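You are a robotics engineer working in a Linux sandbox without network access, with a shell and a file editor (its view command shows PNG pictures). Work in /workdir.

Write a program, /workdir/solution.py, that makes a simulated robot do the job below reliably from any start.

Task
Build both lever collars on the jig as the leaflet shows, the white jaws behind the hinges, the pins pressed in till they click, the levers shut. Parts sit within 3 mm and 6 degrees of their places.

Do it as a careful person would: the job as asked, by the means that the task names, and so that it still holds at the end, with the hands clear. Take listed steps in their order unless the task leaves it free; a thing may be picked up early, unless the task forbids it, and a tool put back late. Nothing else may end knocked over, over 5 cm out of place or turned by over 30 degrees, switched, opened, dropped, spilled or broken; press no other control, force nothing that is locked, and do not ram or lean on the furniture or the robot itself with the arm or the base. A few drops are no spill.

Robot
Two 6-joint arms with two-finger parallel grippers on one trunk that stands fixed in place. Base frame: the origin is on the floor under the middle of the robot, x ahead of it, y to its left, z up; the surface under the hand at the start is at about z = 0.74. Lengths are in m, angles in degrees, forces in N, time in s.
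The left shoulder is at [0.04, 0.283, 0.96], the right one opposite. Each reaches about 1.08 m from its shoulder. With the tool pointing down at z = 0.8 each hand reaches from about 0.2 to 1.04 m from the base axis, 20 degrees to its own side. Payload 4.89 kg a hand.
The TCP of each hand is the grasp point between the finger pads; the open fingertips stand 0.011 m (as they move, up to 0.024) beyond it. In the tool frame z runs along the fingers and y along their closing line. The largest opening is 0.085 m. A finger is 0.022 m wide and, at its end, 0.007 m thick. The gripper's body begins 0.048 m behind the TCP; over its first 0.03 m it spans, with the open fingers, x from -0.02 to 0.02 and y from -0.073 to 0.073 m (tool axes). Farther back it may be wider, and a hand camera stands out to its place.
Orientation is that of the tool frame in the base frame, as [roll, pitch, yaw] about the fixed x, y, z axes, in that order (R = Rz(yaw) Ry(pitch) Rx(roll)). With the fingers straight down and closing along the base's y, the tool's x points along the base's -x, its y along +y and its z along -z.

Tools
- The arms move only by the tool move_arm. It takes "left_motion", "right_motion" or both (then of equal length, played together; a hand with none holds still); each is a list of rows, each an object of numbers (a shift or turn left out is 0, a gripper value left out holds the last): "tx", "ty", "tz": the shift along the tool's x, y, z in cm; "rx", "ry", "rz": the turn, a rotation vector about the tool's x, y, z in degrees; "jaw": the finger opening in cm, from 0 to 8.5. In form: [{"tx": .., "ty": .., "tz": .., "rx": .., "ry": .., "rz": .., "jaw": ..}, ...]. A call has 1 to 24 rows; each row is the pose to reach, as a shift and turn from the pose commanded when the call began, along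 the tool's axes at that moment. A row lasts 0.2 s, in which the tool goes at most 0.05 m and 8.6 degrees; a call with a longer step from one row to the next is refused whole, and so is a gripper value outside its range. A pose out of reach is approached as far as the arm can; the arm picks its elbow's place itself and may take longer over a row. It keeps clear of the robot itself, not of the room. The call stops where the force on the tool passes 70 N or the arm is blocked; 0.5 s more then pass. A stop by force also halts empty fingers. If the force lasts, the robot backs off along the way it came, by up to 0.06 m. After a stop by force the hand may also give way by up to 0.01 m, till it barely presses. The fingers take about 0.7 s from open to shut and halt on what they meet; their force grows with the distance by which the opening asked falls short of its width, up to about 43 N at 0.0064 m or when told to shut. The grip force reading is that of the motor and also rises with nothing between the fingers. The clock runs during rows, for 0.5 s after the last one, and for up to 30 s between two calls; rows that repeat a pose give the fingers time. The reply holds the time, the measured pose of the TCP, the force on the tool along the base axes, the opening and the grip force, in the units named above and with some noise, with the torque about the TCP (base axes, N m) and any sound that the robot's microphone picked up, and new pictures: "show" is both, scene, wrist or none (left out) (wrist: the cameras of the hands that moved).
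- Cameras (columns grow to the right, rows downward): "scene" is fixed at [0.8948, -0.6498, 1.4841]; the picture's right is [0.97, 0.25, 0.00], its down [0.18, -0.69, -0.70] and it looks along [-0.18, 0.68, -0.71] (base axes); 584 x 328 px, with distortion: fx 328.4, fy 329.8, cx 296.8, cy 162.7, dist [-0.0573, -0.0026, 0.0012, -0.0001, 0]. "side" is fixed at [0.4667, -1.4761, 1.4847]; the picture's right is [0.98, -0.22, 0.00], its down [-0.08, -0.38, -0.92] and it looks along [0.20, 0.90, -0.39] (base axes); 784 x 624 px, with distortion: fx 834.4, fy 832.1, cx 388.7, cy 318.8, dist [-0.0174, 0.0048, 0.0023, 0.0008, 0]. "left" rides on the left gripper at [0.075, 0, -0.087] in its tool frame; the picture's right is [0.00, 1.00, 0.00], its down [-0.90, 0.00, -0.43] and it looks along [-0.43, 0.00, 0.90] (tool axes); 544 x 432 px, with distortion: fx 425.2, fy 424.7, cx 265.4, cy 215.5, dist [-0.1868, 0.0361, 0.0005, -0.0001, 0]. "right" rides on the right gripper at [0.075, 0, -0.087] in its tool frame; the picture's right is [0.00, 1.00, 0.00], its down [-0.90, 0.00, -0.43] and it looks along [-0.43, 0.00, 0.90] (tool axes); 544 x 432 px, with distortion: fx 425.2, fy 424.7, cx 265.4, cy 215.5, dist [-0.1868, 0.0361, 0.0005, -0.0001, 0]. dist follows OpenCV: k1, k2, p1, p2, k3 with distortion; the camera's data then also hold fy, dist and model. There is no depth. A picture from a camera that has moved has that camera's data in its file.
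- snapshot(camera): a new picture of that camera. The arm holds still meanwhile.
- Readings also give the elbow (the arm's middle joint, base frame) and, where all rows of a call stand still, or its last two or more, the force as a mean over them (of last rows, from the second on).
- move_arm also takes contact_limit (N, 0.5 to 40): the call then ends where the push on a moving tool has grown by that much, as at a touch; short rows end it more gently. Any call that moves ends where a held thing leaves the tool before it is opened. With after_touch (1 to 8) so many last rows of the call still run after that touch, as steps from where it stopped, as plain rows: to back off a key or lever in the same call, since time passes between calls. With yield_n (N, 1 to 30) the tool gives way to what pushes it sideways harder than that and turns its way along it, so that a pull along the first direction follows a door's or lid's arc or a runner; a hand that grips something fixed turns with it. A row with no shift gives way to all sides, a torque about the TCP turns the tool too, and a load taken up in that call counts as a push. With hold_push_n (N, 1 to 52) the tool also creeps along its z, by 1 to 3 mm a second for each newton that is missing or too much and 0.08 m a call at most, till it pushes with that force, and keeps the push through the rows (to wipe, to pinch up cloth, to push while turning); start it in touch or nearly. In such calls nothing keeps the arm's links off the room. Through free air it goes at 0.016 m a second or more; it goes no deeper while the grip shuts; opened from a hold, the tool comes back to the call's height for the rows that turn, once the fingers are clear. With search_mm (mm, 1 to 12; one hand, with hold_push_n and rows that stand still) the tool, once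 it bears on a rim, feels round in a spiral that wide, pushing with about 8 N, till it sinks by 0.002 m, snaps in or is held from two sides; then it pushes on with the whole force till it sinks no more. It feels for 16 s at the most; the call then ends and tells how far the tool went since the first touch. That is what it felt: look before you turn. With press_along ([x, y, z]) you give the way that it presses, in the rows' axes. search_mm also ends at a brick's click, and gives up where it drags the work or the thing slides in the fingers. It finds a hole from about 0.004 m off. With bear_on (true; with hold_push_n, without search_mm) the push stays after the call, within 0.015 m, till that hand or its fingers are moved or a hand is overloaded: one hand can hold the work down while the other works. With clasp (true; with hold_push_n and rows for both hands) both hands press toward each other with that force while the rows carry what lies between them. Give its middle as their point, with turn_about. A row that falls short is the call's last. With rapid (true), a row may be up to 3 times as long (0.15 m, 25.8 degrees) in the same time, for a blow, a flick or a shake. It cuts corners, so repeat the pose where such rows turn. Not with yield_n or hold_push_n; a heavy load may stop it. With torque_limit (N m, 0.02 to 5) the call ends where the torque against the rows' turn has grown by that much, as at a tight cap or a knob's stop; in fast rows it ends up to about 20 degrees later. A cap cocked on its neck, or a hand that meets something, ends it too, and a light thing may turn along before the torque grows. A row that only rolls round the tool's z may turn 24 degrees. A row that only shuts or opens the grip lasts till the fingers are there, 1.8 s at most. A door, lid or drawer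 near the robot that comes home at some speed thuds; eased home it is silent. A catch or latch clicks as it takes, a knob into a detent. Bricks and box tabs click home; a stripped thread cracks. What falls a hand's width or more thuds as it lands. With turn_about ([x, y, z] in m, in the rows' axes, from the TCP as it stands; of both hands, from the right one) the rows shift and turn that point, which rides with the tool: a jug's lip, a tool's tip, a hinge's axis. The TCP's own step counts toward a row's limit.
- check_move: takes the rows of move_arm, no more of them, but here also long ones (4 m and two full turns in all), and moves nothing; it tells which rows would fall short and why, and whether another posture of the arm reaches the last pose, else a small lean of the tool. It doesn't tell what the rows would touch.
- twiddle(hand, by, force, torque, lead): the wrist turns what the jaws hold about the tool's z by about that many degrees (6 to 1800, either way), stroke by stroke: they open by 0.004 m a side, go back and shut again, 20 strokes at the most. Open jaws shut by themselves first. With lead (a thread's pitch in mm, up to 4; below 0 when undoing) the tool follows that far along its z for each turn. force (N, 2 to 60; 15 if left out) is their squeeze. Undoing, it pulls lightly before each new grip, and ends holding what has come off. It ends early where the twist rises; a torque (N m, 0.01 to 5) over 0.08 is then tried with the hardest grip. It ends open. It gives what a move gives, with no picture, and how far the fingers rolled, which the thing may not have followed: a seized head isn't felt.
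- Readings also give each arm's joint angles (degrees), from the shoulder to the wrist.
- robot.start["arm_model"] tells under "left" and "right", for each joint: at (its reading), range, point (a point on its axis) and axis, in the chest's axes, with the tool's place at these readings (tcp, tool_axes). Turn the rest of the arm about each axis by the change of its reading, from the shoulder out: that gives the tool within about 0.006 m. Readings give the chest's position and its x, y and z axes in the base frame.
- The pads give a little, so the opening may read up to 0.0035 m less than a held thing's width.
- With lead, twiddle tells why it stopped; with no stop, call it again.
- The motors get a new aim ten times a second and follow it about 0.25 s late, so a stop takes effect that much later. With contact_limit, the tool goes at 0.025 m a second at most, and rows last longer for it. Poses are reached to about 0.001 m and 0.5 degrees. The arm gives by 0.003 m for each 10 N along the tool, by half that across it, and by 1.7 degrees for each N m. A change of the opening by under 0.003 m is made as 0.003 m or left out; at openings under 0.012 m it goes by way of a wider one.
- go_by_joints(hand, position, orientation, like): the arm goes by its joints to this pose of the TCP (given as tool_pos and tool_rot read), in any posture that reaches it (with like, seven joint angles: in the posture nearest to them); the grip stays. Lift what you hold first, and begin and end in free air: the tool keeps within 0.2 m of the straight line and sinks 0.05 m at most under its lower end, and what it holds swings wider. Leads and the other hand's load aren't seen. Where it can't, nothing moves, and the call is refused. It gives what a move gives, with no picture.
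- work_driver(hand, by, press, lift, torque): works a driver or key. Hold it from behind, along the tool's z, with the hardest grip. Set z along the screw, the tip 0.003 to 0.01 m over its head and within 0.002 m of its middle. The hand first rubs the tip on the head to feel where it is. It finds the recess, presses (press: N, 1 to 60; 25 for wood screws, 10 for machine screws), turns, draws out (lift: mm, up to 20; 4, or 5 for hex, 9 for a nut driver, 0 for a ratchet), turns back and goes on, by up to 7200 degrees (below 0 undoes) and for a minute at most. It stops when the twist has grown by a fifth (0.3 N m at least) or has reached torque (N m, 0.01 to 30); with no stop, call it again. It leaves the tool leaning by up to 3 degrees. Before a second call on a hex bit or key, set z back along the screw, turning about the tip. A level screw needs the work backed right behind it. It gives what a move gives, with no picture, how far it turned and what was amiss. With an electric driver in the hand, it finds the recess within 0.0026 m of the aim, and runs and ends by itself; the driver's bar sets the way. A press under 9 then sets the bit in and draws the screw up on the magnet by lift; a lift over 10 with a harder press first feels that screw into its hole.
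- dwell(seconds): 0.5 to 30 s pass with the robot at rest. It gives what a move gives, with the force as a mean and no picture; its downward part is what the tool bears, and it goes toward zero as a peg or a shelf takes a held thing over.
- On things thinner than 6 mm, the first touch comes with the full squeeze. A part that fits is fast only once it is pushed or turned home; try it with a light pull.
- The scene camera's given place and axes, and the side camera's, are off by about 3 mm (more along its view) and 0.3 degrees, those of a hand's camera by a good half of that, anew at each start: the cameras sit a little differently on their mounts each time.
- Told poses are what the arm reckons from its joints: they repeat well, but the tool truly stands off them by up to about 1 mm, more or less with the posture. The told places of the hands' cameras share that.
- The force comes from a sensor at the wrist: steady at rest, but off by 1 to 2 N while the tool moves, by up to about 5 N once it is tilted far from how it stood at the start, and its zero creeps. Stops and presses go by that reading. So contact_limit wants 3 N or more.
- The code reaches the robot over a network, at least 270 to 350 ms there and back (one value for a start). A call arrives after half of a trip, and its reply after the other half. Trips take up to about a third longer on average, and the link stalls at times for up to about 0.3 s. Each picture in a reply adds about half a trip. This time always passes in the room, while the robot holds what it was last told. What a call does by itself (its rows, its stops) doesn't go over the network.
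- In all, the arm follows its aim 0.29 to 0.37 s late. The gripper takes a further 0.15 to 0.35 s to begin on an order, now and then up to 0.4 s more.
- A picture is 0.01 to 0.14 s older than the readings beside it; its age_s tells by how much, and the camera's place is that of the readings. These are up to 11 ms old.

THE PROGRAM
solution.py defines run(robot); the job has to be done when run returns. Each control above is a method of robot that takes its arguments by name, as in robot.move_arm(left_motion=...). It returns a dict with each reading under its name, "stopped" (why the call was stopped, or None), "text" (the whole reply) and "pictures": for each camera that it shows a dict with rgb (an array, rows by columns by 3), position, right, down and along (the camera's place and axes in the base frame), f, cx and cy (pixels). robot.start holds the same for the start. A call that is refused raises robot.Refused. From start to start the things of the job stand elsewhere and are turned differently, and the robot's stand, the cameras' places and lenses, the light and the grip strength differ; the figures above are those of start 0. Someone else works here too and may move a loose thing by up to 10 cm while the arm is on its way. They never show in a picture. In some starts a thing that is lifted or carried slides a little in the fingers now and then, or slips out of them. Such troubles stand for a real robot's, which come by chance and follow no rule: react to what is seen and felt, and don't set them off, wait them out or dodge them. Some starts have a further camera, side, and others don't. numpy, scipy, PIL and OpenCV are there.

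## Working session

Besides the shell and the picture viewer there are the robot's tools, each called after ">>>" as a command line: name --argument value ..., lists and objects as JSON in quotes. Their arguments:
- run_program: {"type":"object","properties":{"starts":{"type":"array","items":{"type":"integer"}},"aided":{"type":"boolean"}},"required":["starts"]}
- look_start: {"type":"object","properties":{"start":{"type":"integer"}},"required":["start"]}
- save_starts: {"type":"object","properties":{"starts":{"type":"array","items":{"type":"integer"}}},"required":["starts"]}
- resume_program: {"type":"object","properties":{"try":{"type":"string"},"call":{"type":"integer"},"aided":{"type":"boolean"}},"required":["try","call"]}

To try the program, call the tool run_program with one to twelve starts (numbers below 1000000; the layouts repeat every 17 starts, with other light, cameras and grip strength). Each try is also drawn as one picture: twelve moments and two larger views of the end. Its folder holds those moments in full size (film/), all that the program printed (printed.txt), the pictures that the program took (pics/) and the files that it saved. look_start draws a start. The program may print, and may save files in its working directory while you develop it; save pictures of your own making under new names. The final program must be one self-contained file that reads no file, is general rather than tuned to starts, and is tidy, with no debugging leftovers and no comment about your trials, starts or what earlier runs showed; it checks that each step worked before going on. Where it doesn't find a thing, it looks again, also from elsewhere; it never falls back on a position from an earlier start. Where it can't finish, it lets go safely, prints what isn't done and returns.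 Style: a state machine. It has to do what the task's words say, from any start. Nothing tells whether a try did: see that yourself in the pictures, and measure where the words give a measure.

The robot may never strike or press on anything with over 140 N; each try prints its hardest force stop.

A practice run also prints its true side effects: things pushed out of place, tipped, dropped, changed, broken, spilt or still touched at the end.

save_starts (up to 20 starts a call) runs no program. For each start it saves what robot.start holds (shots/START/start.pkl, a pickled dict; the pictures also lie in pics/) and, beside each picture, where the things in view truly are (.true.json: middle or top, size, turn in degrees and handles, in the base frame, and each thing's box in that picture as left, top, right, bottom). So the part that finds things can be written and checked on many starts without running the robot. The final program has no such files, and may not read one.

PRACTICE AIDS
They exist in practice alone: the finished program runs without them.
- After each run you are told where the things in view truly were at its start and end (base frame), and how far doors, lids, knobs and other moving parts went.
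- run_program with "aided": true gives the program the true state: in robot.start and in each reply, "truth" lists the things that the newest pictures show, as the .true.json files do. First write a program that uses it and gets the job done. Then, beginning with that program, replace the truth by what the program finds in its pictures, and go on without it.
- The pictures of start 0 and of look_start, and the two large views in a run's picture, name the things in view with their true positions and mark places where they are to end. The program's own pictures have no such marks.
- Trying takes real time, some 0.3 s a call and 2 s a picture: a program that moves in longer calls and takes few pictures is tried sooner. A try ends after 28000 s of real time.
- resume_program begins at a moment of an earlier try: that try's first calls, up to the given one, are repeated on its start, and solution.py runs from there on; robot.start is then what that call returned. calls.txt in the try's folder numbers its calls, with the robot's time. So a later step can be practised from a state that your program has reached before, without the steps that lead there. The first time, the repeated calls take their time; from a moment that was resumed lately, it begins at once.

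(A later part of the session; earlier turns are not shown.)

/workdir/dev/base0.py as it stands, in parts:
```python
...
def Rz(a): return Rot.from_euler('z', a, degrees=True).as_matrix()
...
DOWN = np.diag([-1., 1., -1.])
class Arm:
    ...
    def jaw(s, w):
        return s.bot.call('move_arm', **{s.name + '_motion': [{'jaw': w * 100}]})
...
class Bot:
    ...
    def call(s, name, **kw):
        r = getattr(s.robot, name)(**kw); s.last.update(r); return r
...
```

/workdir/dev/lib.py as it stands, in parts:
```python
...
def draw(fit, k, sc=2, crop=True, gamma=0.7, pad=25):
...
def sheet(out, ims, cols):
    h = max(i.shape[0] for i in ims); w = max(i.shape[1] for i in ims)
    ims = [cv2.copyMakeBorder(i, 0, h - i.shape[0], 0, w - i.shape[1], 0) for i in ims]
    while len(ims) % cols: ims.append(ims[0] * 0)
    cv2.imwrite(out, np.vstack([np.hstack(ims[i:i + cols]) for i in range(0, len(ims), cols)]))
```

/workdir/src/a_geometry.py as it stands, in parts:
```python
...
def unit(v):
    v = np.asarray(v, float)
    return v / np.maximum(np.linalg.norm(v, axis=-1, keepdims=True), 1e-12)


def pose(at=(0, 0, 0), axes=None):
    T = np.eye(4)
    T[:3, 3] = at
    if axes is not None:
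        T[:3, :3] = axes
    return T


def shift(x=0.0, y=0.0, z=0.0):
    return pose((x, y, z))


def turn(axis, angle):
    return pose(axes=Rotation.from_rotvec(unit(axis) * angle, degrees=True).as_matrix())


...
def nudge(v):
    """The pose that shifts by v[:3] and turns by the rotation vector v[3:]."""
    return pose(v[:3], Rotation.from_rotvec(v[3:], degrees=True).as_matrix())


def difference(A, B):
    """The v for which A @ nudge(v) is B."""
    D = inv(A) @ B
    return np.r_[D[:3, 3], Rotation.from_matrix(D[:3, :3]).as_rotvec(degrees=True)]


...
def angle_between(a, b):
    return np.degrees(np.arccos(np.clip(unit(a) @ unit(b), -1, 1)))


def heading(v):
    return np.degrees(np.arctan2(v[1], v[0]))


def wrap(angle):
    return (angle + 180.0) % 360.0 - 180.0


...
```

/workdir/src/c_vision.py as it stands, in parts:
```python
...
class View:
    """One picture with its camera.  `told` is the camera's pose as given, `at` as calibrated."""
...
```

View /workdir/v/a.png

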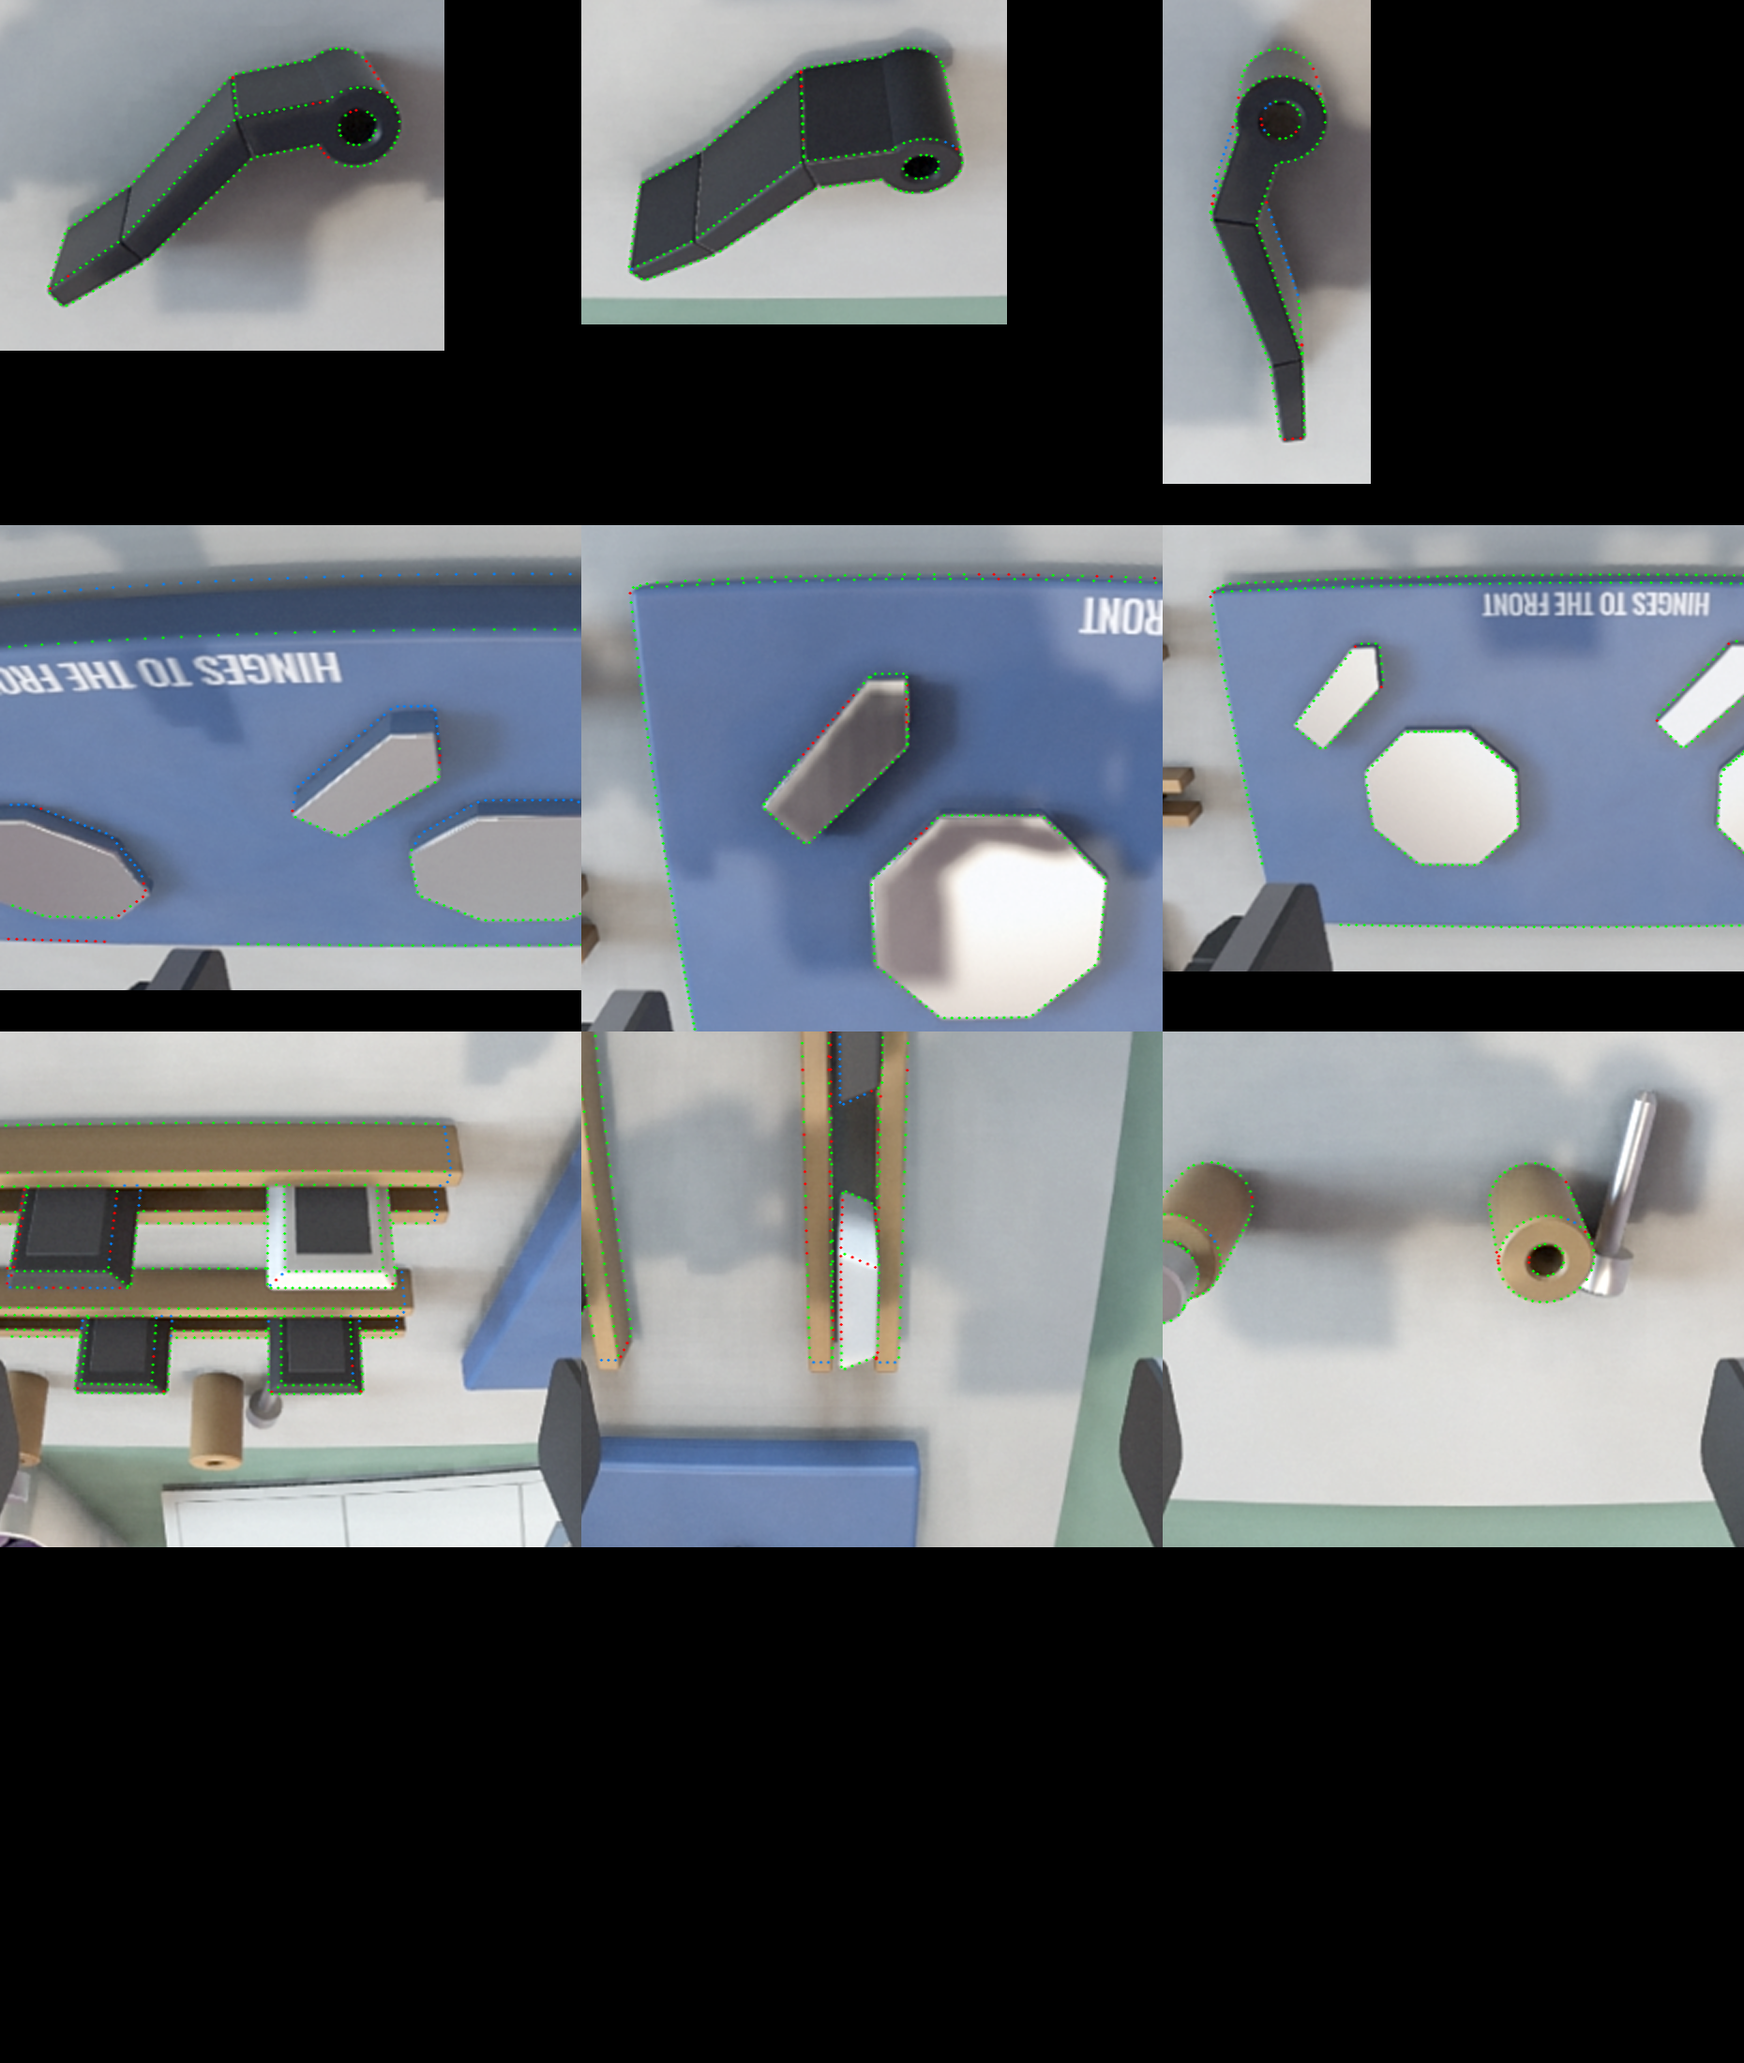

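```bash
cd /workdir
cat > dev/e3.py <<'EOF'
def run(robot):
    b = Bot(robot); A = b.Rr
    np.set_printoptions(precision=2, suppress=True)
    cp, cR = A.p, A.R
    def mv(p, R=None, hold=0, n=None, tag='', **kw):
        nonlocal cp, cR
        R = cR if R is None else R
        d = cR.T @ (np.array(p) - cp); rv = Rot.from_matrix(cR.T @ R).as_rotvec(degrees=True)
        n = n or int(max(1, np.ceil(np.linalg.norm(d) / .04), np.ceil(np.linalg.norm(rv) / 8)))
        rows = [dict(zip(('tx', 'ty', 'tz', 'rx', 'ry', 'rz'), map(float, np.r_[d * i / n * 100, rv * i / n]))) for i in list(range(1, n + 1)) + [n] * hold]
        r = b.call('move_arm', right_motion=rows, **kw); cp, cR = np.array(p, float), R
        rep(tag); return r
    def rep(tag):
        print(f'{tag:12s}', b.last['time'], 'dp', (A.p - cp) * 1000, 'dr', Rot.from_matrix(A.R @ cR.T).as_rotvec(degrees=True), 'F', A.F, b.last['right_wrist_torque'], b.last['stopped'])
    P = np.array([0.86, -0.15, 0.85])
    mv(P, DOWN, tag='long')
    for k in range(3): b.call('dwell', seconds=0.5); rep('dwell')
    for k in range(4): mv(cp + [0.0003, 0, 0], tag='x+.3')
    for k in range(4): mv(cp + [-0.0003, 0, 0], tag='x-.3')
    for k in range(3): mv(cp + [0, 0.0005, 0], tag='y+.5')
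    for k in range(3): mv(cp + [0, -0.0005, 0], tag='y-.5')
    mv(cp + [0, 0, 0.02], tag='up20'); mv(cp + [0, 0, -0.02], n=5, tag='dn20'); mv(cp + [0, 0, -0.02], n=10, hold=3, tag='dn20')
    mv(cp, Rz(90) @ DOWN, tag='yaw90'); b.call('dwell', seconds=1); rep('dwell')
    mv(cp, DOWN, hold=5, tag='yaw0')
    A.jaw(0.0); rep('shut'); print(A.w)
    r = mv([0.86, -0.15, 0.765], n=15, contact_limit=4, tag='touch'); print(A.p, r['text'].split('\n')[-3:])
    cp, cR = A.p, A.R
    b.call('dwell', seconds=1); rep('dwell')
    mv(cp, tag='zero'); mv(cp + [0, 0, 0.01], tag='up10')
    for k in range(4): mv(cp + [0, 0, -0.003 if k == 0 else -0.003], hold=2, tag='dn3')
    for k in range(3): mv(cp + [0, 0, -0.001], hold=2, tag='dn1')
    mv(cp + [0, 0, 0.015], tag='up15')
    r = mv(cp + [0, 0, -0.015], n=20, contact_limit=3, tag='touch'); print(A.p); cp, cR = A.p, A.R
    mv(cp + [0, 0, 0.01], tag='up10')
    r = mv(cp, n=10, hold_push_n=10, tag='push'); print(A.p, r['text'].split('\n')[-3:]); cp, cR = A.p, A.R
    mv(cp + [0, 0, 0.05], tag='up50')
EOF
cat dev/base0.py dev/e3.py > solution.py
```

```text
(no output)
```

>>> run_program --starts '[9]' --aided true

```text
start 9: the program ran to its end; ended at 73 s after 41 calls; force stops 0; side effects: none; picture: runs/005_start9/film.png
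truly, at the start (base frame, m): collar ring middle [0.696, 0.12, 0.77], turned -180.0 degrees; clamp jaw middle [0.679, -0.24, 0.767], turned 0.0 degrees; rubber pad middle [0.679, -0.29, 0.767], turned 0.0 degrees; rubber pad middle [0.679, -0.34, 0.767], turned 0.0 degrees; rubber pad middle [0.679, -0.39, 0.767], turned 0.0 degrees; cam lever middle [0.835, 0.11, 0.764], turned -180.0 degrees; collar ring middle [0.711, 0.328, 0.765], turned 106.0 degrees; clamp jaw middle [0.739, -0.34, 0.767], turned 0.0 degrees; rubber pad middle [0.739, -0.39, 0.767], turned 0.0 degrees; rubber pad middle [0.739, -0.24, 0.767], turned 0.0 degrees; rubber pad middle [0.739, -0.29, 0.767], turned 0.0 degrees; cam lever middle [0.835, 0.21, 0.764], turned -180.0 degrees; hinge pin middle [0.811, -0.251, 0.757], turned -128.0 degrees; hinge pin middle [0.815, -0.34, 0.774], turned -90.0 degrees; collar jig middle [0.727, -0.07, 0.762], turned -90.0 degrees; collar board middle [0.765, -0.07, 0.761], turned -90.0 degrees
truly, at the end (base frame, m): collar ring middle [0.697, 0.12, 0.77], turned -180.0 degrees; clamp jaw middle [0.679, -0.24, 0.767], turned 0.0 degrees; rubber pad middle [0.679, -0.29, 0.767], turned 0.0 degrees; rubber pad middle [0.679, -0.34, 0.767], turned 0.0 degrees; rubber pad middle [0.679, -0.39, 0.767], turned 0.0 degrees; cam lever middle [0.835, 0.11, 0.764], turned 180.0 degrees; collar ring middle [0.711, 0.328, 0.765], turned 106.0 degrees; clamp jaw middle [0.739, -0.34, 0.767], turned 0.0 degrees; rubber pad middle [0.739, -0.39, 0.767], turned 0.0 degrees; rubber pad middle [0.739, -0.24, 0.767], turned 0.0 degrees; rubber pad middle [0.739, -0.29, 0.767], turned 0.0 degrees; cam lever middle [0.835, 0.21, 0.764], turned -180.0 degrees; hinge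 pin middle [0.811, -0.251, 0.757], turned -128.0 degrees; hinge pin middle [0.815, -0.34, 0.774], turned -90.0 degrees; collar board middle [0.765, -0.07, 0.761], turned -90.0 degrees; collar jig middle [0.727, -0.07, 0.762], turned -90.0 degrees
, 0.05, 0.0] None
shut         42.1 dp [-0.3  0.5 -0.2] dr [ 0.  -0.  -0.1] F [ 0.  -0.2  0. ] [0.02, 0.0, 0.0] None
0.0
touch        46.0 dp [-0.4  0.5 10.3] dr [ 0.  -0.  -0.1] F [ 0.5 -0.3  0.2] [0.06, 0.04, 0.01] stopped in row 15 (right hand): the force on the tool changed by as much as was asked; the commanded pose now lies on the row's line, as far along as the tool got
[ 0.86 -0.15  0.78] ['chest position: [0.0002, -0.0001, 0.96]', 'chest axes: [[1.0, 0.0, 0.0], [0.0, 1.0, 0.0], [0.0, 0.0, 1.0]]', "stopped in row 15 (right hand): the force on the tool changed by as much as was asked; the commanded pose now lies on the row's line, as far along as the tool got"]
dwell        47.8 dp [0. 0. 0.] dr [0. 0. 0.] F [ 0.4 -0.3  0.6] [0.05, 0.04, 0.0] None
zero         49.0 dp [0. 0. 0.] dr [0. 0. 0.] F [ 0.3 -0.3  0.7] [0.03, 0.03, 0.01] None
up10         50.2 dp [0.  0.1 0.2] dr [ 0.1 -0.   0. ] F [ 0.1 -0.3 -0.5] [0.03, 0.01, -0.02] None
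dn3          51.8 dp [-0.1  0.   0. ] dr [ 0.1 -0.   0. ] F [ 0.5 -0.5 -0.2] [0.07, 0.08, -0.01] None
dn3          53.3 dp [-0.2  0.   0. ] dr [ 0.1 -0.   0. ] F [ 0.1 -0.6 -0.3] [0.09, 0.02, 0.0] None
dn3          55.0 dp [ 0.   0.  -0.1] dr [ 0.1 -0.   0. ] F [-0.2 -0.4  0. ] [0.06, -0.01, 0.0] None
dn3          56.6 dp [-0.1  0.2  2. ] dr [0. 0. 0.] F [-1.2 -0.5  4.1] [0.03, 0.04, 0.02] None
dn1          58.3 dp [-0.1  0.2  3. ] dr [0. 0. 0.] F [-1.6 -0.6  5.6] [0.02, 0.08, 0.0] None
dn1          59.9 dp [-0.1  0.2  4. ] dr [0. 0. 0.] F [-2.  -1.2  7.7] [0.08, 0.11, -0.01] None
dn1          61.4 dp [-0.1  0.2  5. ] dr [0. 0. 0.] F [-2.8 -1.1  9.7] [0.02, 0.11, 0.0] None
up15         62.7 dp [0.1 0.2 0. ] dr [0. 0. 0.] F [ 0.4 -0.3 -0.3] [0.03, 0.07, -0.01] None
touch        66.9 dp [-0.1  0.2  5.2] dr [0. 0. 0.] F [ 0.2 -0.5  0.7] [0.07, 0.0, 0.01] stopped in row 17 (right hand): the force on the tool changed by as much as was asked; the commanded pose now lies on the row's line, as far along as the tool got
[ 0.86 -0.15  0.78]
up10         68.1 dp [0.  0.  0.1] dr [ 0.1 -0.   0. ] F [ 0.5 -0.2  0.1] [0.03, 0.07, -0.02] None
push         71.1 dp [  0.5  -0.3 -10.3] dr [0. 0. 0.] F [-2.7 -1.4 10.3] [0.07, 0.17, 0.01] None
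[ 0.86 -0.15  0.78] ["right joints allow a turn about the tool's z of: [160.0, -180.0]", 'chest position: [-0.0001, -0.0001, 0.96]', 'chest axes: [[1.0, 0.0, 0.0003], [0.0, 1.0, 0.0], [-0.0003, 0.0, 1.0]]']
up50         72.5 dp [-0.2 -0.1 -4.8] dr [0. 0. 0.] F [ 0.3 -0.4 -0.5] [0.05, 0.05, -0.01] None
```

```bash
cd /workdir; cat $(ls -d runs/* | tail -1)/printed.txt
```

```text
long         2.9 dp [-0.4  0.6  0.6] dr [-0.1  0.2 -0.1] F [0.2 0.3 0. ] [-0.04, 0.03, 0.0] None
dwell        4.2 dp [-0.4  0.5  0.4] dr [ 0.   0.1 -0.1] F [ 0.  -0.1  0.1] [0.0, 0.01, 0.0] None
dwell        5.5 dp [-0.4  0.5  0.4] dr [ 0.   0.1 -0.1] F [ 0.2  0.  -0.1] [-0.02, 0.04, 0.01] None
dwell        6.8 dp [-0.4  0.5  0.4] dr [ 0.   0.1 -0.1] F [ 0.1 -0.1 -0.3] [0.0, 0.0, 0.0] None
x+.3         8.0 dp [-0.7  0.5  0.4] dr [ 0.   0.1 -0.1] F [ 0.1  0.1 -0.1] [-0.03, 0.02, 0.0] None
x+.3         9.2 dp [0.  0.6 0. ] dr [ 0.   0.1 -0.1] F [ 0.1  0.1 -0.2] [-0.02, 0.02, 0.0] None
x+.3         10.4 dp [-0.4  0.7  0.2] dr [ 0.   0.1 -0.1] F [ 0.1  0.4 -0.1] [-0.06, 0.02, 0.0] None
x+.3         11.6 dp [-0.7  0.7  0.2] dr [ 0.   0.1 -0.1] F [ 0.3  0.1 -0.2] [-0.01, 0.04, 0.0] None
x-.3         12.8 dp [-0.4  0.7  0.2] dr [ 0.   0.1 -0.1] F [ 0.2  0.2 -0.1] [-0.03, 0.04, 0.0] None
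x-.3         14.1 dp [-0.1  0.7  0.2] dr [ 0.   0.1 -0.1] F [ 0.2  0.3 -0.2] [-0.04, 0.03, 0.0] None
x-.3         15.2 dp [0.2 0.7 0.2] dr [ 0.   0.1 -0.1] F [ 0.2  0.1 -0.3] [-0.02, 0.04, 0.0] None
x-.3         16.4 dp [-0.1 -0.1  0.4] dr [-0.   0.  -0.1] F [ 0.6 -0.3 -0.1] [0.05, 0.07, -0.01] None
y+.5         17.6 dp [-0.1 -0.5  0.2] dr [ 0.   0.1 -0.1] F [ 0.1  0.  -0.6] [0.0, 0.01, 0.0] None
y+.5         18.8 dp [-0.2  0.3  0.4] dr [ 0.   0.1 -0.1] F [ 0.2 -0.2  0. ] [0.04, 0.02, 0.0] None
y+.5         20.1 dp [-0.2 -0.3  0.6] dr [ 0.   0.1 -0.1] F [ 0.3 -0.1 -0.2] [0.01, 0.04, 0.0] None
y-.5         21.2 dp [-0.2  0.2  0.6] dr [ 0.   0.1 -0.1] F [-0.1 -0.3 -0.3] [0.04, -0.01, -0.01] None
y-.5         22.5 dp [-0.2  0.7  0.6] dr [ 0.   0.1 -0.1] F [0.5 0.1 0. ] [-0.01, 0.06, -0.01] None
y-.5         23.7 dp [-0.3  0.1  0.5] dr [ 0.   0.1 -0.1] F [ 0.5  0.1 -0.1] [-0.01, 0.09, 0.0] None
up20         24.9 dp [-0.5  0.1  0.3] dr [ 0.   0.1 -0.1] F [ 0.2 -0.1 -0.4] [0.01, 0.03, -0.01] None
dn20         26.9 dp [0.2 0.5 0.5] dr [ 0.   0.1 -0.1] F [ 0.3 -0.3  0. ] [0.04, 0.04, 0.0] None
dn20         30.5 dp [-0.2  0.3  0.7] dr [ 0.   0.1 -0.1] F [-0.1 -0.3  0.4] [0.05, -0.01, 0.0] None
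yaw90        33.9 dp [-0.2  0.4  0. ] dr [0.1 0.2 0. ] F [0.4 0.  0. ] [0.01, 0.06, 0.0] None
dwell        35.6 dp [-0.2  0.4  0. ] dr [ 0.1  0.1 -0.1] F [ 0.2 -0.2  0.2] [0.03, 0.04, 0.0] None
yaw0         40.2 dp [-0.3  0.5 -0.2] dr [ 0.  -0.  -0.1] F [ 0.4 -0.2 -0.2] [0.03, 0.05, 0.0] None
shut         42.1 dp [-0.3  0.5 -0.2] dr [ 0.  -0.  -0.1] F [ 0.  -0.2  0. ] [0.02, 0.0, 0.0] None
0.0
touch        46.0 dp [-0.4  0.5 10.3] dr [ 0.  -0.  -0.1] F [ 0.5 -0.3  0.2] [0.06, 0.04, 0.01] stopped in row 15 (right hand): the force on the tool changed by as much as was asked; the commanded pose now lies on the row's line, as far along as the tool got
[ 0.86 -0.15  0.78] ['chest position: [0.0002, -0.0001, 0.96]', 'chest axes: [[1.0, 0.0, 0.0], [0.0, 1.0, 0.0], [0.0, 0.0, 1.0]]', "stopped in row 15 (right hand): the force on the tool changed by as much as was asked; the commanded pose now lies on the row's line, as far along as the tool got"]
dwell        47.8 dp [0. 0. 0.] dr [0. 0. 0.] F [ 0.4 -0.3  0.6] [0.05, 0.04, 0.0] None
zero         49.0 dp [0. 0. 0.] dr [0. 0. 0.] F [ 0.3 -0.3  0.7] [0.03, 0.03, 0.01] None
up10         50.2 dp [0.  0.1 0.2] dr [ 0.1 -0.   0. ] F [ 0.1 -0.3 -0.5] [0.03, 0.01, -0.02] None
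dn3          51.8 dp [-0.1  0.   0. ] dr [ 0.1 -0.   0. ] F [ 0.5 -0.5 -0.2] [0.07, 0.08, -0.01] None
dn3          53.3 dp [-0.2  0.   0. ] dr [ 0.1 -0.   0. ] F [ 0.1 -0.6 -0.3] [0.09, 0.02, 0.0] None
dn3          55.0 dp [ 0.   0.  -0.1] dr [ 0.1 -0.   0. ] F [-0.2 -0.4  0. ] [0.06, -0.01, 0.0] None
dn3          56.6 dp [-0.1  0.2  2. ] dr [0. 0. 0.] F [-1.2 -0.5  4.1] [0.03, 0.04, 0.02] None
dn1          58.3 dp [-0.1  0.2  3. ] dr [0. 0. 0.] F [-1.6 -0.6  5.6] [0.02, 0.08, 0.0] None
dn1          59.9 dp [-0.1  0.2  4. ] dr [0. 0. 0.] F [-2.  -1.2  7.7] [0.08, 0.11, -0.01] None
dn1          61.4 dp [-0.1  0.2  5. ] dr [0. 0. 0.] F [-2.8 -1.1  9.7] [0.02, 0.11, 0.0] None
up15         62.7 dp [0.1 0.2 0. ] dr [0. 0. 0.] F [ 0.4 -0.3 -0.3] [0.03, 0.07, -0.01] None
touch        66.9 dp [-0.1  0.2  5.2] dr [0. 0. 0.] F [ 0.2 -0.5  0.7] [0.07, 0.0, 0.01] stopped in row 17 (right hand): the force on the tool changed by as much as was asked; the commanded pose now lies on the row's line, as far along as the tool got
[ 0.86 -0.15  0.78]
up10         68.1 dp [0.  0.  0.1] dr [ 0.1 -0.   0. ] F [ 0.5 -0.2  0.1] [0.03, 0.07, -0.02] None
push         71.1 dp [  0.5  -0.3 -10.3] dr [0. 0. 0.] F [-2.7 -1.4 10.3] [0.07, 0.17, 0.01] None
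[ 0.86 -0.15  0.78] ["right joints allow a turn about the tool's z of: [160.0, -180.0]", 'chest position: [-0.0001, -0.0001, 0.96]', 'chest axes: [[1.0, 0.0, 0.0003], [0.0, 1.0, 0.0], [-0.0003, 0.0, 1.0]]']
up50         72.5 dp [-0.2 -0.1 -4.8] dr [0. 0. 0.] F [ 0.3 -0.4 -0.5] [0.05, 0.05, -0.01] None
```

```bash
cd /workdir
cat > src/d_arm.py <<'EOF'

# ----------------------------------------------------------------------------
# The arms.
# ----------------------------------------------------------------------------

DOWN = np.diag([-1.0, 1.0, -1.0, 1.0])


def upright(at, yaw=0.0):
    """The tool pose with the fingers straight down; at yaw 0 the camera is on the robot's side."""
    return pose(at) @ turn(Z, yaw) @ DOWN


def split(T):
    """A tool's orientation as a lean (rotation vector) that follows a yaw of the upright tool."""
    axis = np.cross(-Z, T[:3, 2])
    lean = unit(axis) * angle_between(-Z, T[:3, 2])
    flat = nudge(np.r_[0, 0, 0, -lean]) @ T @ DOWN
    return lean, heading(flat[:3, 0])


class Trouble(Exception):
    """A step did not go as planned."""


class Hand:
    """One arm with its gripper and camera."""

    def __init__(self, link, name):
        self.link, self.name = link, name
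        self.side = 1 if name == "left" else -1
        self.mount = np.zeros(6)
        self.aim = self.tool

    def _reading(self, key):
        return np.array(self.link.readings[f"{self.name}_{key}"], float)

    @property
    def tool(self):
        return pose(1000 * self._reading("tool_pos"),
                    Rotation.from_euler("xyz", self._reading("tool_rot"), degrees=True).as_matrix())

    @property
    def force(self):
        return self._reading("ft_force")

    @property
    def opening(self):
        return 1000 * float(self._reading("grip_width"))

    def azimuth(self, at):
        """Where the arm's plane points with the tool there; the wrist turns 175 degrees either way from it."""
        reach = np.array(at[:2]) - (60, 420 * self.side)
        return heading(reach) + self.side * np.degrees(np.arcsin(134 / max(np.linalg.norm(reach), 200)))

    def roll(self, T):
        """About how far the wrist is turned from its middle at that pose."""
        return wrap(split(T)[1] - self.azimuth(T[:3, 3] - 140 * T[:3, 2]))

    def between(self, A, B, step, swing):
        """The poses on the way from A to B; the wrist never passes the end of its range."""
        (lean_a, yaw_a), (lean_b, yaw_b) = split(A), split(B)
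        spin = wrap(yaw_b - yaw_a)
        spin += 360 * np.round((self.roll(B) - self.roll(A) - spin) / 360)
        n = int(max(1, np.ceil(np.linalg.norm(B[:3, 3] - A[:3, 3]) / step),
                    np.ceil((abs(spin) + np.linalg.norm(lean_b - lean_a)) / swing)))
        return [nudge(np.r_[A[:3, 3] * (1 - t) + B[:3, 3] * t, lean_a * (1 - t) + lean_b * t])
                @ turn(Z, yaw_a + spin * t) @ DOWN for t in np.arange(1, n + 1) / n]

    def _play(self, poses, jaw=None, **options):
        rows = []
        for T in poses:
            v = difference(self.aim, T) / (10, 10, 10, 1, 1, 1)
            rows.append(dict(zip(("tx", "ty", "tz", "rx", "ry", "rz"), map(float, v))))
            if jaw is not None:
                rows[-1]["jaw"] = float(np.clip(jaw, 0, 85)) / 10
        reply = self.link.call("move_arm", **{self.name + "_motion": rows}, **options)
        self.aim = poses[-1]
        if reply["stopped"] or "hold_push_n" in options:
            self.aim = self.tool
        return reply

    def move(self, *goals, jaw=None, step=40.0, swing=8.0, rest=0, **options):
        """Goes through the goals.  Tells whether it got to the end without a stop."""
        path, last = [], self.aim
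        for goal in goals:
            path += self.between(last, goal, step, swing)
            last = goal
        path += [last] * rest
        size = int(np.ceil(len(path) / np.ceil(len(path) / 21)))
        for k in range(0, len(path), size):
            if self._play(path[k:k + size], jaw, **options)["stopped"]:
                return False
        return True

    def settle(self, goal, within=0.25, tries=4):
        """Takes up the play of the joints till the readings show the tool at the goal."""
        for _ in range(tries):
            miss = goal[:3, 3] - self.tool[:3, 3]
            if np.linalg.norm(miss) <= within:
                break
            self._play([pose(self.aim[:3, 3] + 0.9 * miss, goal[:3, :3])])

    def grip(self, width):
        self._play([self.aim], width)
        return self.opening

    def look(self):
        view = View(self.link.call("snapshot", camera=self.name)["pictures"][self.name], self.mount)
        view.hand, view.tool, view.opening = self, self.tool, self.opening
        return view


class Link:
    """The line to the robot; keeps the latest readings."""

    def __init__(self, robot):
        self.robot, self.readings = robot, dict(robot.start)

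    def call(self, control, **arguments):
        reply = getattr(self.robot, control)(**arguments)
        self.readings.update(reply)
        return reply

EOF
cat > dev/debug.py <<'EOF'

# ---- development wrapper (not part of the final program) ----
import pickle as _pickle, json as _json
np.set_printoptions(precision=2, suppress=True, linewidth=200)
_LOG = open("log.txt", "w")
_N = [0]
def log(*a):
    print(f"[{_N[0]}]", *a, file=_LOG, flush=True)
_call0 = Link.call
def _call(self, control, **arguments):
    reply = _call0(self, control, **arguments)
    _N[0] += 1
    R = self.readings
    extra = [l for l in reply["text"].split("\n") if not l.startswith(("left", "right", "chest", "time", "stopped in"))]
    s = ""
    for h in ("left", "right"):
        if h + "_motion" in arguments or (control == "dwell"):
            s += f" {h[0]} p{np.array(R[h + '_tool_pos']) * 1000} r{R[h + '_tool_rot']} F{R[h + '_ft_force']} w{R[h + '_grip_width'] * 1000:.1f} g{R[h + '_gripper_force']}"
    with open("trace.txt", "a") as f:
        print(f"[{_N[0]}] t{R['time']} {control}{s}", {k: v for k, v in arguments.items() if not k.endswith("_motion")} or "", "STOP " + reply["stopped"][:90] if reply["stopped"] else "", extra or "", file=f)
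    if reply.get("pictures"):
        _pickle.dump((reply["pictures"], {k: v for k, v in R.items() if k not in ("pictures", "arm_model")}), open(f"c{_N[0]:03d}.pk", "wb"))
    return reply
Link.call = _call
def truth(link, name):
    return [t for t in link.readings.get("truth", []) if t["name"] == name]
EOF
cat > dev/e4.py <<'EOF'
def run(robot):
    link = Link(robot); L, R = Hand(link, 'left'), Hand(link, 'right')
    def tr(name, near):
        t = min(truth(link, name), key=lambda t: np.linalg.norm(np.array(t['centre']) * 1000 - near)); log('   truth', t['name'], t['centre'], t['yaw'], t['tilt'], t['foot_top_z'])
    def at(h, p, yaw=0, **kw):
        T = upright(p, yaw); ok = h.move(T, **kw)
        if ok and not kw: h.settle(T)
        log(h.name, h.tool[:3, 3], h.force, h.opening, ok); return ok
    B = np.array([735., -5, 765]); Zv = Z
    at(R, (600, -350, 950))
    at(L, (705, 120, 850)); at(L, (705, 120, 784)); log('ring w', L.grip(0))
    at(L, (705, 120, 830)); at(L, B + (0, 0, 60)); L.look(); tr('collar ring', B)
    at(L, B + (0, 0, 40)); at(L, B + (0, 0, 27), step=1, contact_limit=4); L.look(); tr('collar ring', B)
    L.grip(85); at(L, B + (0, 0, 90)); L.look(); tr('collar ring', B); tr('collar jig', B)
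    # observer
    obs = shift(*(B + (0, 0, 45))) @ turn(Z, -50) @ turn(Y, -30) @ DOWN @ shift(20, 0, -105)
    L.move(upright((650, 150, 950)), obs); log(L.tool)
    # jaw: rack yaw +90, slot yaw -90
    for (px, py), y0, y1, d in (((679, -240), -90, 90, (-1, 0)), ((679, -290), 90, 90, (1, 0)), ((679, -340), -90, 0, (0, 1)), ((679, -390), 90, 0, (0, -1))):
        R.move(upright((px, py, 850), y0), jaw=22); at(R, (px, py, 795.5), y0); log('pad w', R.grip(0))
        at(R, (px, py, 860), y0, step=20)
        S = B + np.r_[np.array(d) * 28.3, 0]
        at(R, S + (0, 0, 95), y1, step=40); at(R, S + (0, 0, 36 + 43.5 + 3), y1); R.look(); L.look()
        at(R, S + (0, 0, 36 + 26), y1, step=1.5, contact_limit=4); L.look()
        R.grip(12); at(R, S + (0, 0, 110), y1, step=20); R.look(); tr('clamp jaw' if d == (-1, 0) else 'rubber pad', S)
    at(R, (600, -350, 950))
    # lever
    lev = shift(820, 135.2, 752) @ turn(Z, 180)
    g = shift(-15.6, 32.3, 25 - 10 + 24.3) @ turn(Z, -42) @ DOWN
    T = lev @ g
    log(split(T)[1], L.roll(T))
    if abs(L.roll(T)) > 120: g = g @ turn(Z, 180); T = lev @ g
    L.move(shift(z=80) @ T, jaw=25); L.look(); L.move(T); L.settle(T); log('lever w', L.grip(0))
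    L.move(shift(z=50) @ T); L.look(); tr('cam lever', T[:3, 3])
    hinge = shift(*B) @ turn(Z, 180) @ shift(46.5, 0, 5.5)
    def lv(out, phi): return hinge @ shift(out, 0, 0) @ turn(Z, -phi) @ g
    L.move(shift(z=40) @ lv(22, 30), shift(z=1) @ lv(22, 30)); L.settle(lv(22, 30)); L.look(); tr('cam lever', B)
    ok = L.move(lv(0, 30), step=1.5, contact_limit=4); log(ok, L.tool[:3, 3] - lv(0, 30)[:3, 3], L.force); L.settle(lv(0, 30)); L.look(); tr('cam lever', B)
    L.grip(10); L.move(shift(z=50) @ lv(0, 30), step=10); L.look(); tr('cam lever', B)
    L.move(upright((650, 150, 950)), obs, jaw=85)
    # pin
    R.move(upright((815, -340, 860), 0), jaw=30); at(R, (815, -340, 796 - 7.5 + 24.3)); log('pin w', R.grip(0))
    at(R, (815, -340, 890), step=20); H = hinge[:3, 3] * (1, 1, 0)
    at(R, H + (0, 0, 890), step=40); at(R, H + (0, 0, 801 + 60.8 + 3)); R.look(); L.look()
    at(R, H + (0, 0, 801 + 25), step=1.7, contact_limit=6); L.look(); tr('hinge pin', B); tr('cam lever', B)
    R.move(R.aim, rest=10, hold_push_n=15); log(R.tool[:3, 3], R.force, link.readings['text'][-200:]); L.look(); tr('hinge pin', B)
    R.move(shift(z=2) @ R.tool, jaw=20, rest=3); at(R, H + (0, 0, 860)); R.grip(0)
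    at(R, H + (0, 0, 830), step=1.7, contact_limit=4)
    for f in (10, 20, 35, 50):
        R.move(R.aim, rest=10, hold_push_n=f); log(R.tool[:3, 3], R.force)
    at(R, H + (0, 0, 880)); L.look(); tr('hinge pin', B); tr('cam lever', B); tr('collar ring', B)
EOF
cat src/a_geometry.py dev/shapes0.py src/c_vision.py src/d_arm.py dev/debug.py dev/e4.py > solution.py
```

```text
(no output)
```

>>> run_program --starts '[9]' --aided true

```text
start 9: the program ran to its end; ended at 292 s after 192 calls; force stops 0; side effects: none; picture: runs/006_start9/film.png
truly, at the start (base frame, m): collar ring middle [0.696, 0.12, 0.77], turned -180.0 degrees; clamp jaw middle [0.679, -0.24, 0.767], turned 0.0 degrees; rubber pad middle [0.679, -0.29, 0.767], turned 0.0 degrees; rubber pad middle [0.679, -0.34, 0.767], turned 0.0 degrees; rubber pad middle [0.679, -0.39, 0.767], turned 0.0 degrees; cam lever middle [0.835, 0.11, 0.764], turned -180.0 degrees; collar ring middle [0.711, 0.328, 0.765], turned 106.0 degrees; clamp jaw middle [0.739, -0.34, 0.767], turned 0.0 degrees; rubber pad middle [0.739, -0.39, 0.767], turned 0.0 degrees; rubber pad middle [0.739, -0.24, 0.767], turned 0.0 degrees; rubber pad middle [0.739, -0.29, 0.767], turned 0.0 degrees; cam lever middle [0.835, 0.21, 0.764], turned -180.0 degrees; hinge pin middle [0.811, -0.251, 0.757], turned -128.0 degrees; hinge pin middle [0.815, -0.34, 0.774], turned -90.0 degrees; collar jig middle [0.727, -0.07, 0.762], turned -90.0 degrees; collar board middle [0.765, -0.07, 0.761], turned -90.0 degrees
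truly, at the end (base frame, m): collar ring middle [0.697, 0.12, 0.77], turned -180.0 degrees; clamp jaw middle [0.705, 0.011, 0.769], turned -4.0 degrees; rubber pad middle [0.792, -0.006, 0.769], turned -4.0 degrees; rubber pad middle [0.748, 0.046, 0.769], turned -8.0 degrees; rubber pad middle [0.743, -0.05, 0.769], turned -4.0 degrees; cam lever middle [0.688, -0.033, 0.778], turned 150.0 degrees; collar ring middle [0.711, 0.328, 0.765], turned 106.0 degrees; clamp jaw middle [0.739, -0.34, 0.767], turned 0.0 degrees; rubber pad middle [0.739, -0.39, 0.767], turned 0.0 degrees; rubber pad middle [0.739, -0.24, 0.767], turned 0.0 degrees; rubber pad middle [0.739, -0.29, 0.767], turned 0.0 degrees; cam lever middle [0.835, 0.21, 0.764], turned 180.0 degrees; hinge pin middle [0.811, -0.251, 0.757], turned -128.0 degrees; hinge pin middle [0.688, -0.005, 0.788], turned -78.0 degrees; collar jig middle [0.734, -0.068, 0.762], turned -94.0 degrees; collar board middle [0.765, -0.07, 0.761], turned -90.0 degrees
```

```bash
cd /workdir; D=$(ls -d runs/* | tail -1); cat $D/log.txt | cut -c1-150; grep -v "^\S* \S* snap" $D/trace.txt | grep "\['" | cut -c1-330
```

```text
[5] right [ 599.7 -350.1  948.9] [ 0.2  0.3 -0.2] 85.3 True
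[10] left [705.3 121.  850. ] [ 0.2  0.2 -0.2] 85.3 True
[15] left [705.  120.7 784.2] [0.2 0.2 0.2] 85.3 True
[16] ring w 74.80000000000001
[17] left [704.7 120.5 829.4] [ 0.6  0.3 -0.4] 61.9 False
[19] left [734.9  -4.9 825.1] [ 0.8 -0.1  0.3] 0.0 True
[20]    truth collar ring [0.697, 0.12, 0.77] -180.0 0 [0.752, 0.788]
[25] left [734.8  -5.1 805.3] [ 0.   0.  -0.1] 0.0 True
[26] left [735.3  -4.7 795. ] [0.2 0.1 0.3] 0.0 False
[27]    truth collar ring [0.697, 0.12, 0.77] -180.0 0 [0.752, 0.788]
[33] left [735.3  -4.9 855. ] [-0.1  0.2 -0.4] 84.8 True
[34]    truth collar ring [0.697, 0.12, 0.77] -180.0 0 [0.752, 0.788]
[34]    truth collar jig [0.727, -0.07, 0.762] -90.0 0 [0.752, 0.771]
[35] [[ -0.56   0.77   0.32 689.9 ]
 [  0.67   0.64  -0.38  48.  ]
 [ -0.5    0.    -0.87 891.2 ]
 [  0.     0.     0.     1.  ]]
[41] right [ 678.9 -239.5  795.5] [ 0.2 -0.4  0.3] 22.5 True
[42] pad w 6.7
[43] right [ 678.8 -239.8  859.7] [ 0.4 -0.4  0.3] 6.7 True
[45] right [706.6  -5.3 859.7] [ 0.2 -0.6 -0.3] 6.7 True
[50] right [706.7  -5.1 847.8] [ 1.3 -2.8  2.2] 6.7 True
[53] right [706.6  -5.4 827.2] [-0.3 -2.1  1. ] 6.7 True
[56] right [706.8  -5.5 871.7] [ 0.2 -2.2 -8.8] 12.0 True
[57]    truth clamp jaw [0.687, -0.003, 0.769] -1.0 90 [0.766, 0.773]
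[63] right [ 679.2 -289.6  794.9] [ 0.2 -0.7  0. ] 22.1 True
[64] pad w 6.7
[65] right [ 679.2 -290.3  859.9] [-0.1 -0.4 -0.2] 6.7 True
[66] right [762.8  -4.9 859.9] [ 0.5 -0.5  0.2] 6.7 True
[71] right [763.5  -5.7 847.7] [ 0.2 -0.5 -0.3] 6.7 True
[74] right [763.2  -5.1 826.5] [ 0.1 -0.3 -0.2] 6.7 True
[77] right [763.3  -5.3 875.1] [ 0.5 -0.4 -0.4] 12.0 True
[78]    truth rubber pad [0.782, -0.005, 0.769] -1.0 90 [0.766, 0.773]
[85] right [ 679.  -339.7  796.3] [ 0.5 -0.2 -0.2] 22.1 True
[86] pad w 6.7
[87] right [ 678.4 -340.1  860.1] [ 0.3 -0.2 -0.3] 6.7 True
[88] right [734.8  22.4 860.6] [ 0.7 -6.4  0.6] 6.7 True
[93] right [735.4  23.4 847.4] [ 4.9 -8.5 11.6] 6.7 True
[96] right [736.2  23.7 844.3] [ 2.1 -1.7 -0.1] 6.7 False
[99] right [734.8  23.4 876.1] [ 0.5 -0.3 -0.5] 12.0 True
[100]    truth rubber pad [0.735, 0.044, 0.769] -5.0 90 [0.766, 0.773]
[106] right [ 679.5 -389.8  795.2] [ 0.  -0.2  0. ] 22.1 True
[107] pad w 6.7
[108] right [ 676.8 -390.2  861.9] [ 0.5 -0.1 -0.2] 6.7 True
[109] right [734.3 -33.2 860.8] [ 0.4 -0.9 -0.1] 6.7 True
[114] right [734.9 -33.1 847.9] [ 0.5 -0.4 -0.1] 6.7 True
[117] right [734.6 -33.3 827.5] [ 0.4 -0.2  0.2] 6.7 True
[120] right [734.3 -33.3 875.5] [ 0.  -0.3 -0.7] 12.0 True
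[121]    truth rubber pad [0.735, -0.052, 0.769] -2.0 90 [0.766, 0.773]
[126] right [ 599.8 -349.6  949.2] [ 0.1  0.3 -0.3] 12.0 True
[126] 138.0 151.03468596770853
[134] lever w 7.1000000000000005
[136]    truth cam lever [0.833, 0.112, 0.807] -180.0 1 [0.793, 0.82]
[142]    truth cam lever [0.666, -0.034, 0.783] 150.0 1 [0.77, 0.796]
[143] False [-16.46   1.27  -2.9 ] [-1.3  0.3 -0.5]
[148]    truth cam lever [0.689, -0.035, 0.783] 150.0 1 [0.77, 0.796]
[151]    truth cam lever [0.688, -0.035, 0.778] 149.0 0 [0.766, 0.791]
[158] right [ 815.  -339.   812.4] [ 0.5 -0.5 -0.4] 30.0 True
[159] pin w 12.4
[160] right [ 812.7 -340.3  891.3] [-0.3  0.  -0.4] 12.4 True
[161] right [687.8  -4.1 889.5] [ 0.5 -0.2 -0.5] 12.0 True
[166] right [688.5  -4.9 864.3] [ 0.2  0.  -0.7] 12.0 True
[170] right [687.7  -5.  826.7] [ 0.2 -0.7  2.6] 12.0 True
[171]    truth hinge pin [0.688, -0.005, 0.788] -78.0 0 [0.766, 0.81]
[171]    truth cam lever [0.688, -0.034, 0.778] 150.0 0 [0.766, 0.791]
[172] [688.2  -4.9 826.7] [-0.6 -1.2 14. ] [0.332, -0.295, 1.2609]
right joints allow a turn about the tool's z of: [150.0, -190.0]
chest position: [-0.0001, -0.0001, 0.96]
chest axes: [[1.0, 0.0, 0.0004], [0.0, 1.0, 0.0], [-0.0004, 0.0, 1.0]]
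[173]    truth hinge pin [0.688, -0.005, 0.788] -78.0 0 [0.766, 0.81]
[179] right [688.9  -4.7 859.2] [ 0.4 -0.7 -0.7] 19.900000000000002 True
[182] right [688.2  -5.1 833.4] [ 0.3 -0.6  0.5] 0.0 False
[183] [689.   -4.7 833.4] [-0.5 -1.  10.1]
[184] [689.8  -4.5 833.4] [-1.4 -1.6 19.8]
[185] [690.5  -3.9 833.6] [-2.2 -2.7 35.2]
[186] [691.3  -3.4 833.4] [-2.  -2.8 49.5]
[191] right [688.7  -5.3 879.5] [  1.5  -3.9 -15.4] 0.0 True
[192]    truth hinge pin [0.688, -0.005, 0.788] -78.0 0 [0.766, 0.81]
[192]    truth cam lever [0.688, -0.033, 0.778] 150.0 0 [0.766, 0.791]
[192]    truth collar ring [0.697, 0.12, 0.77] -180.0 0 [0.752, 0.788]
```

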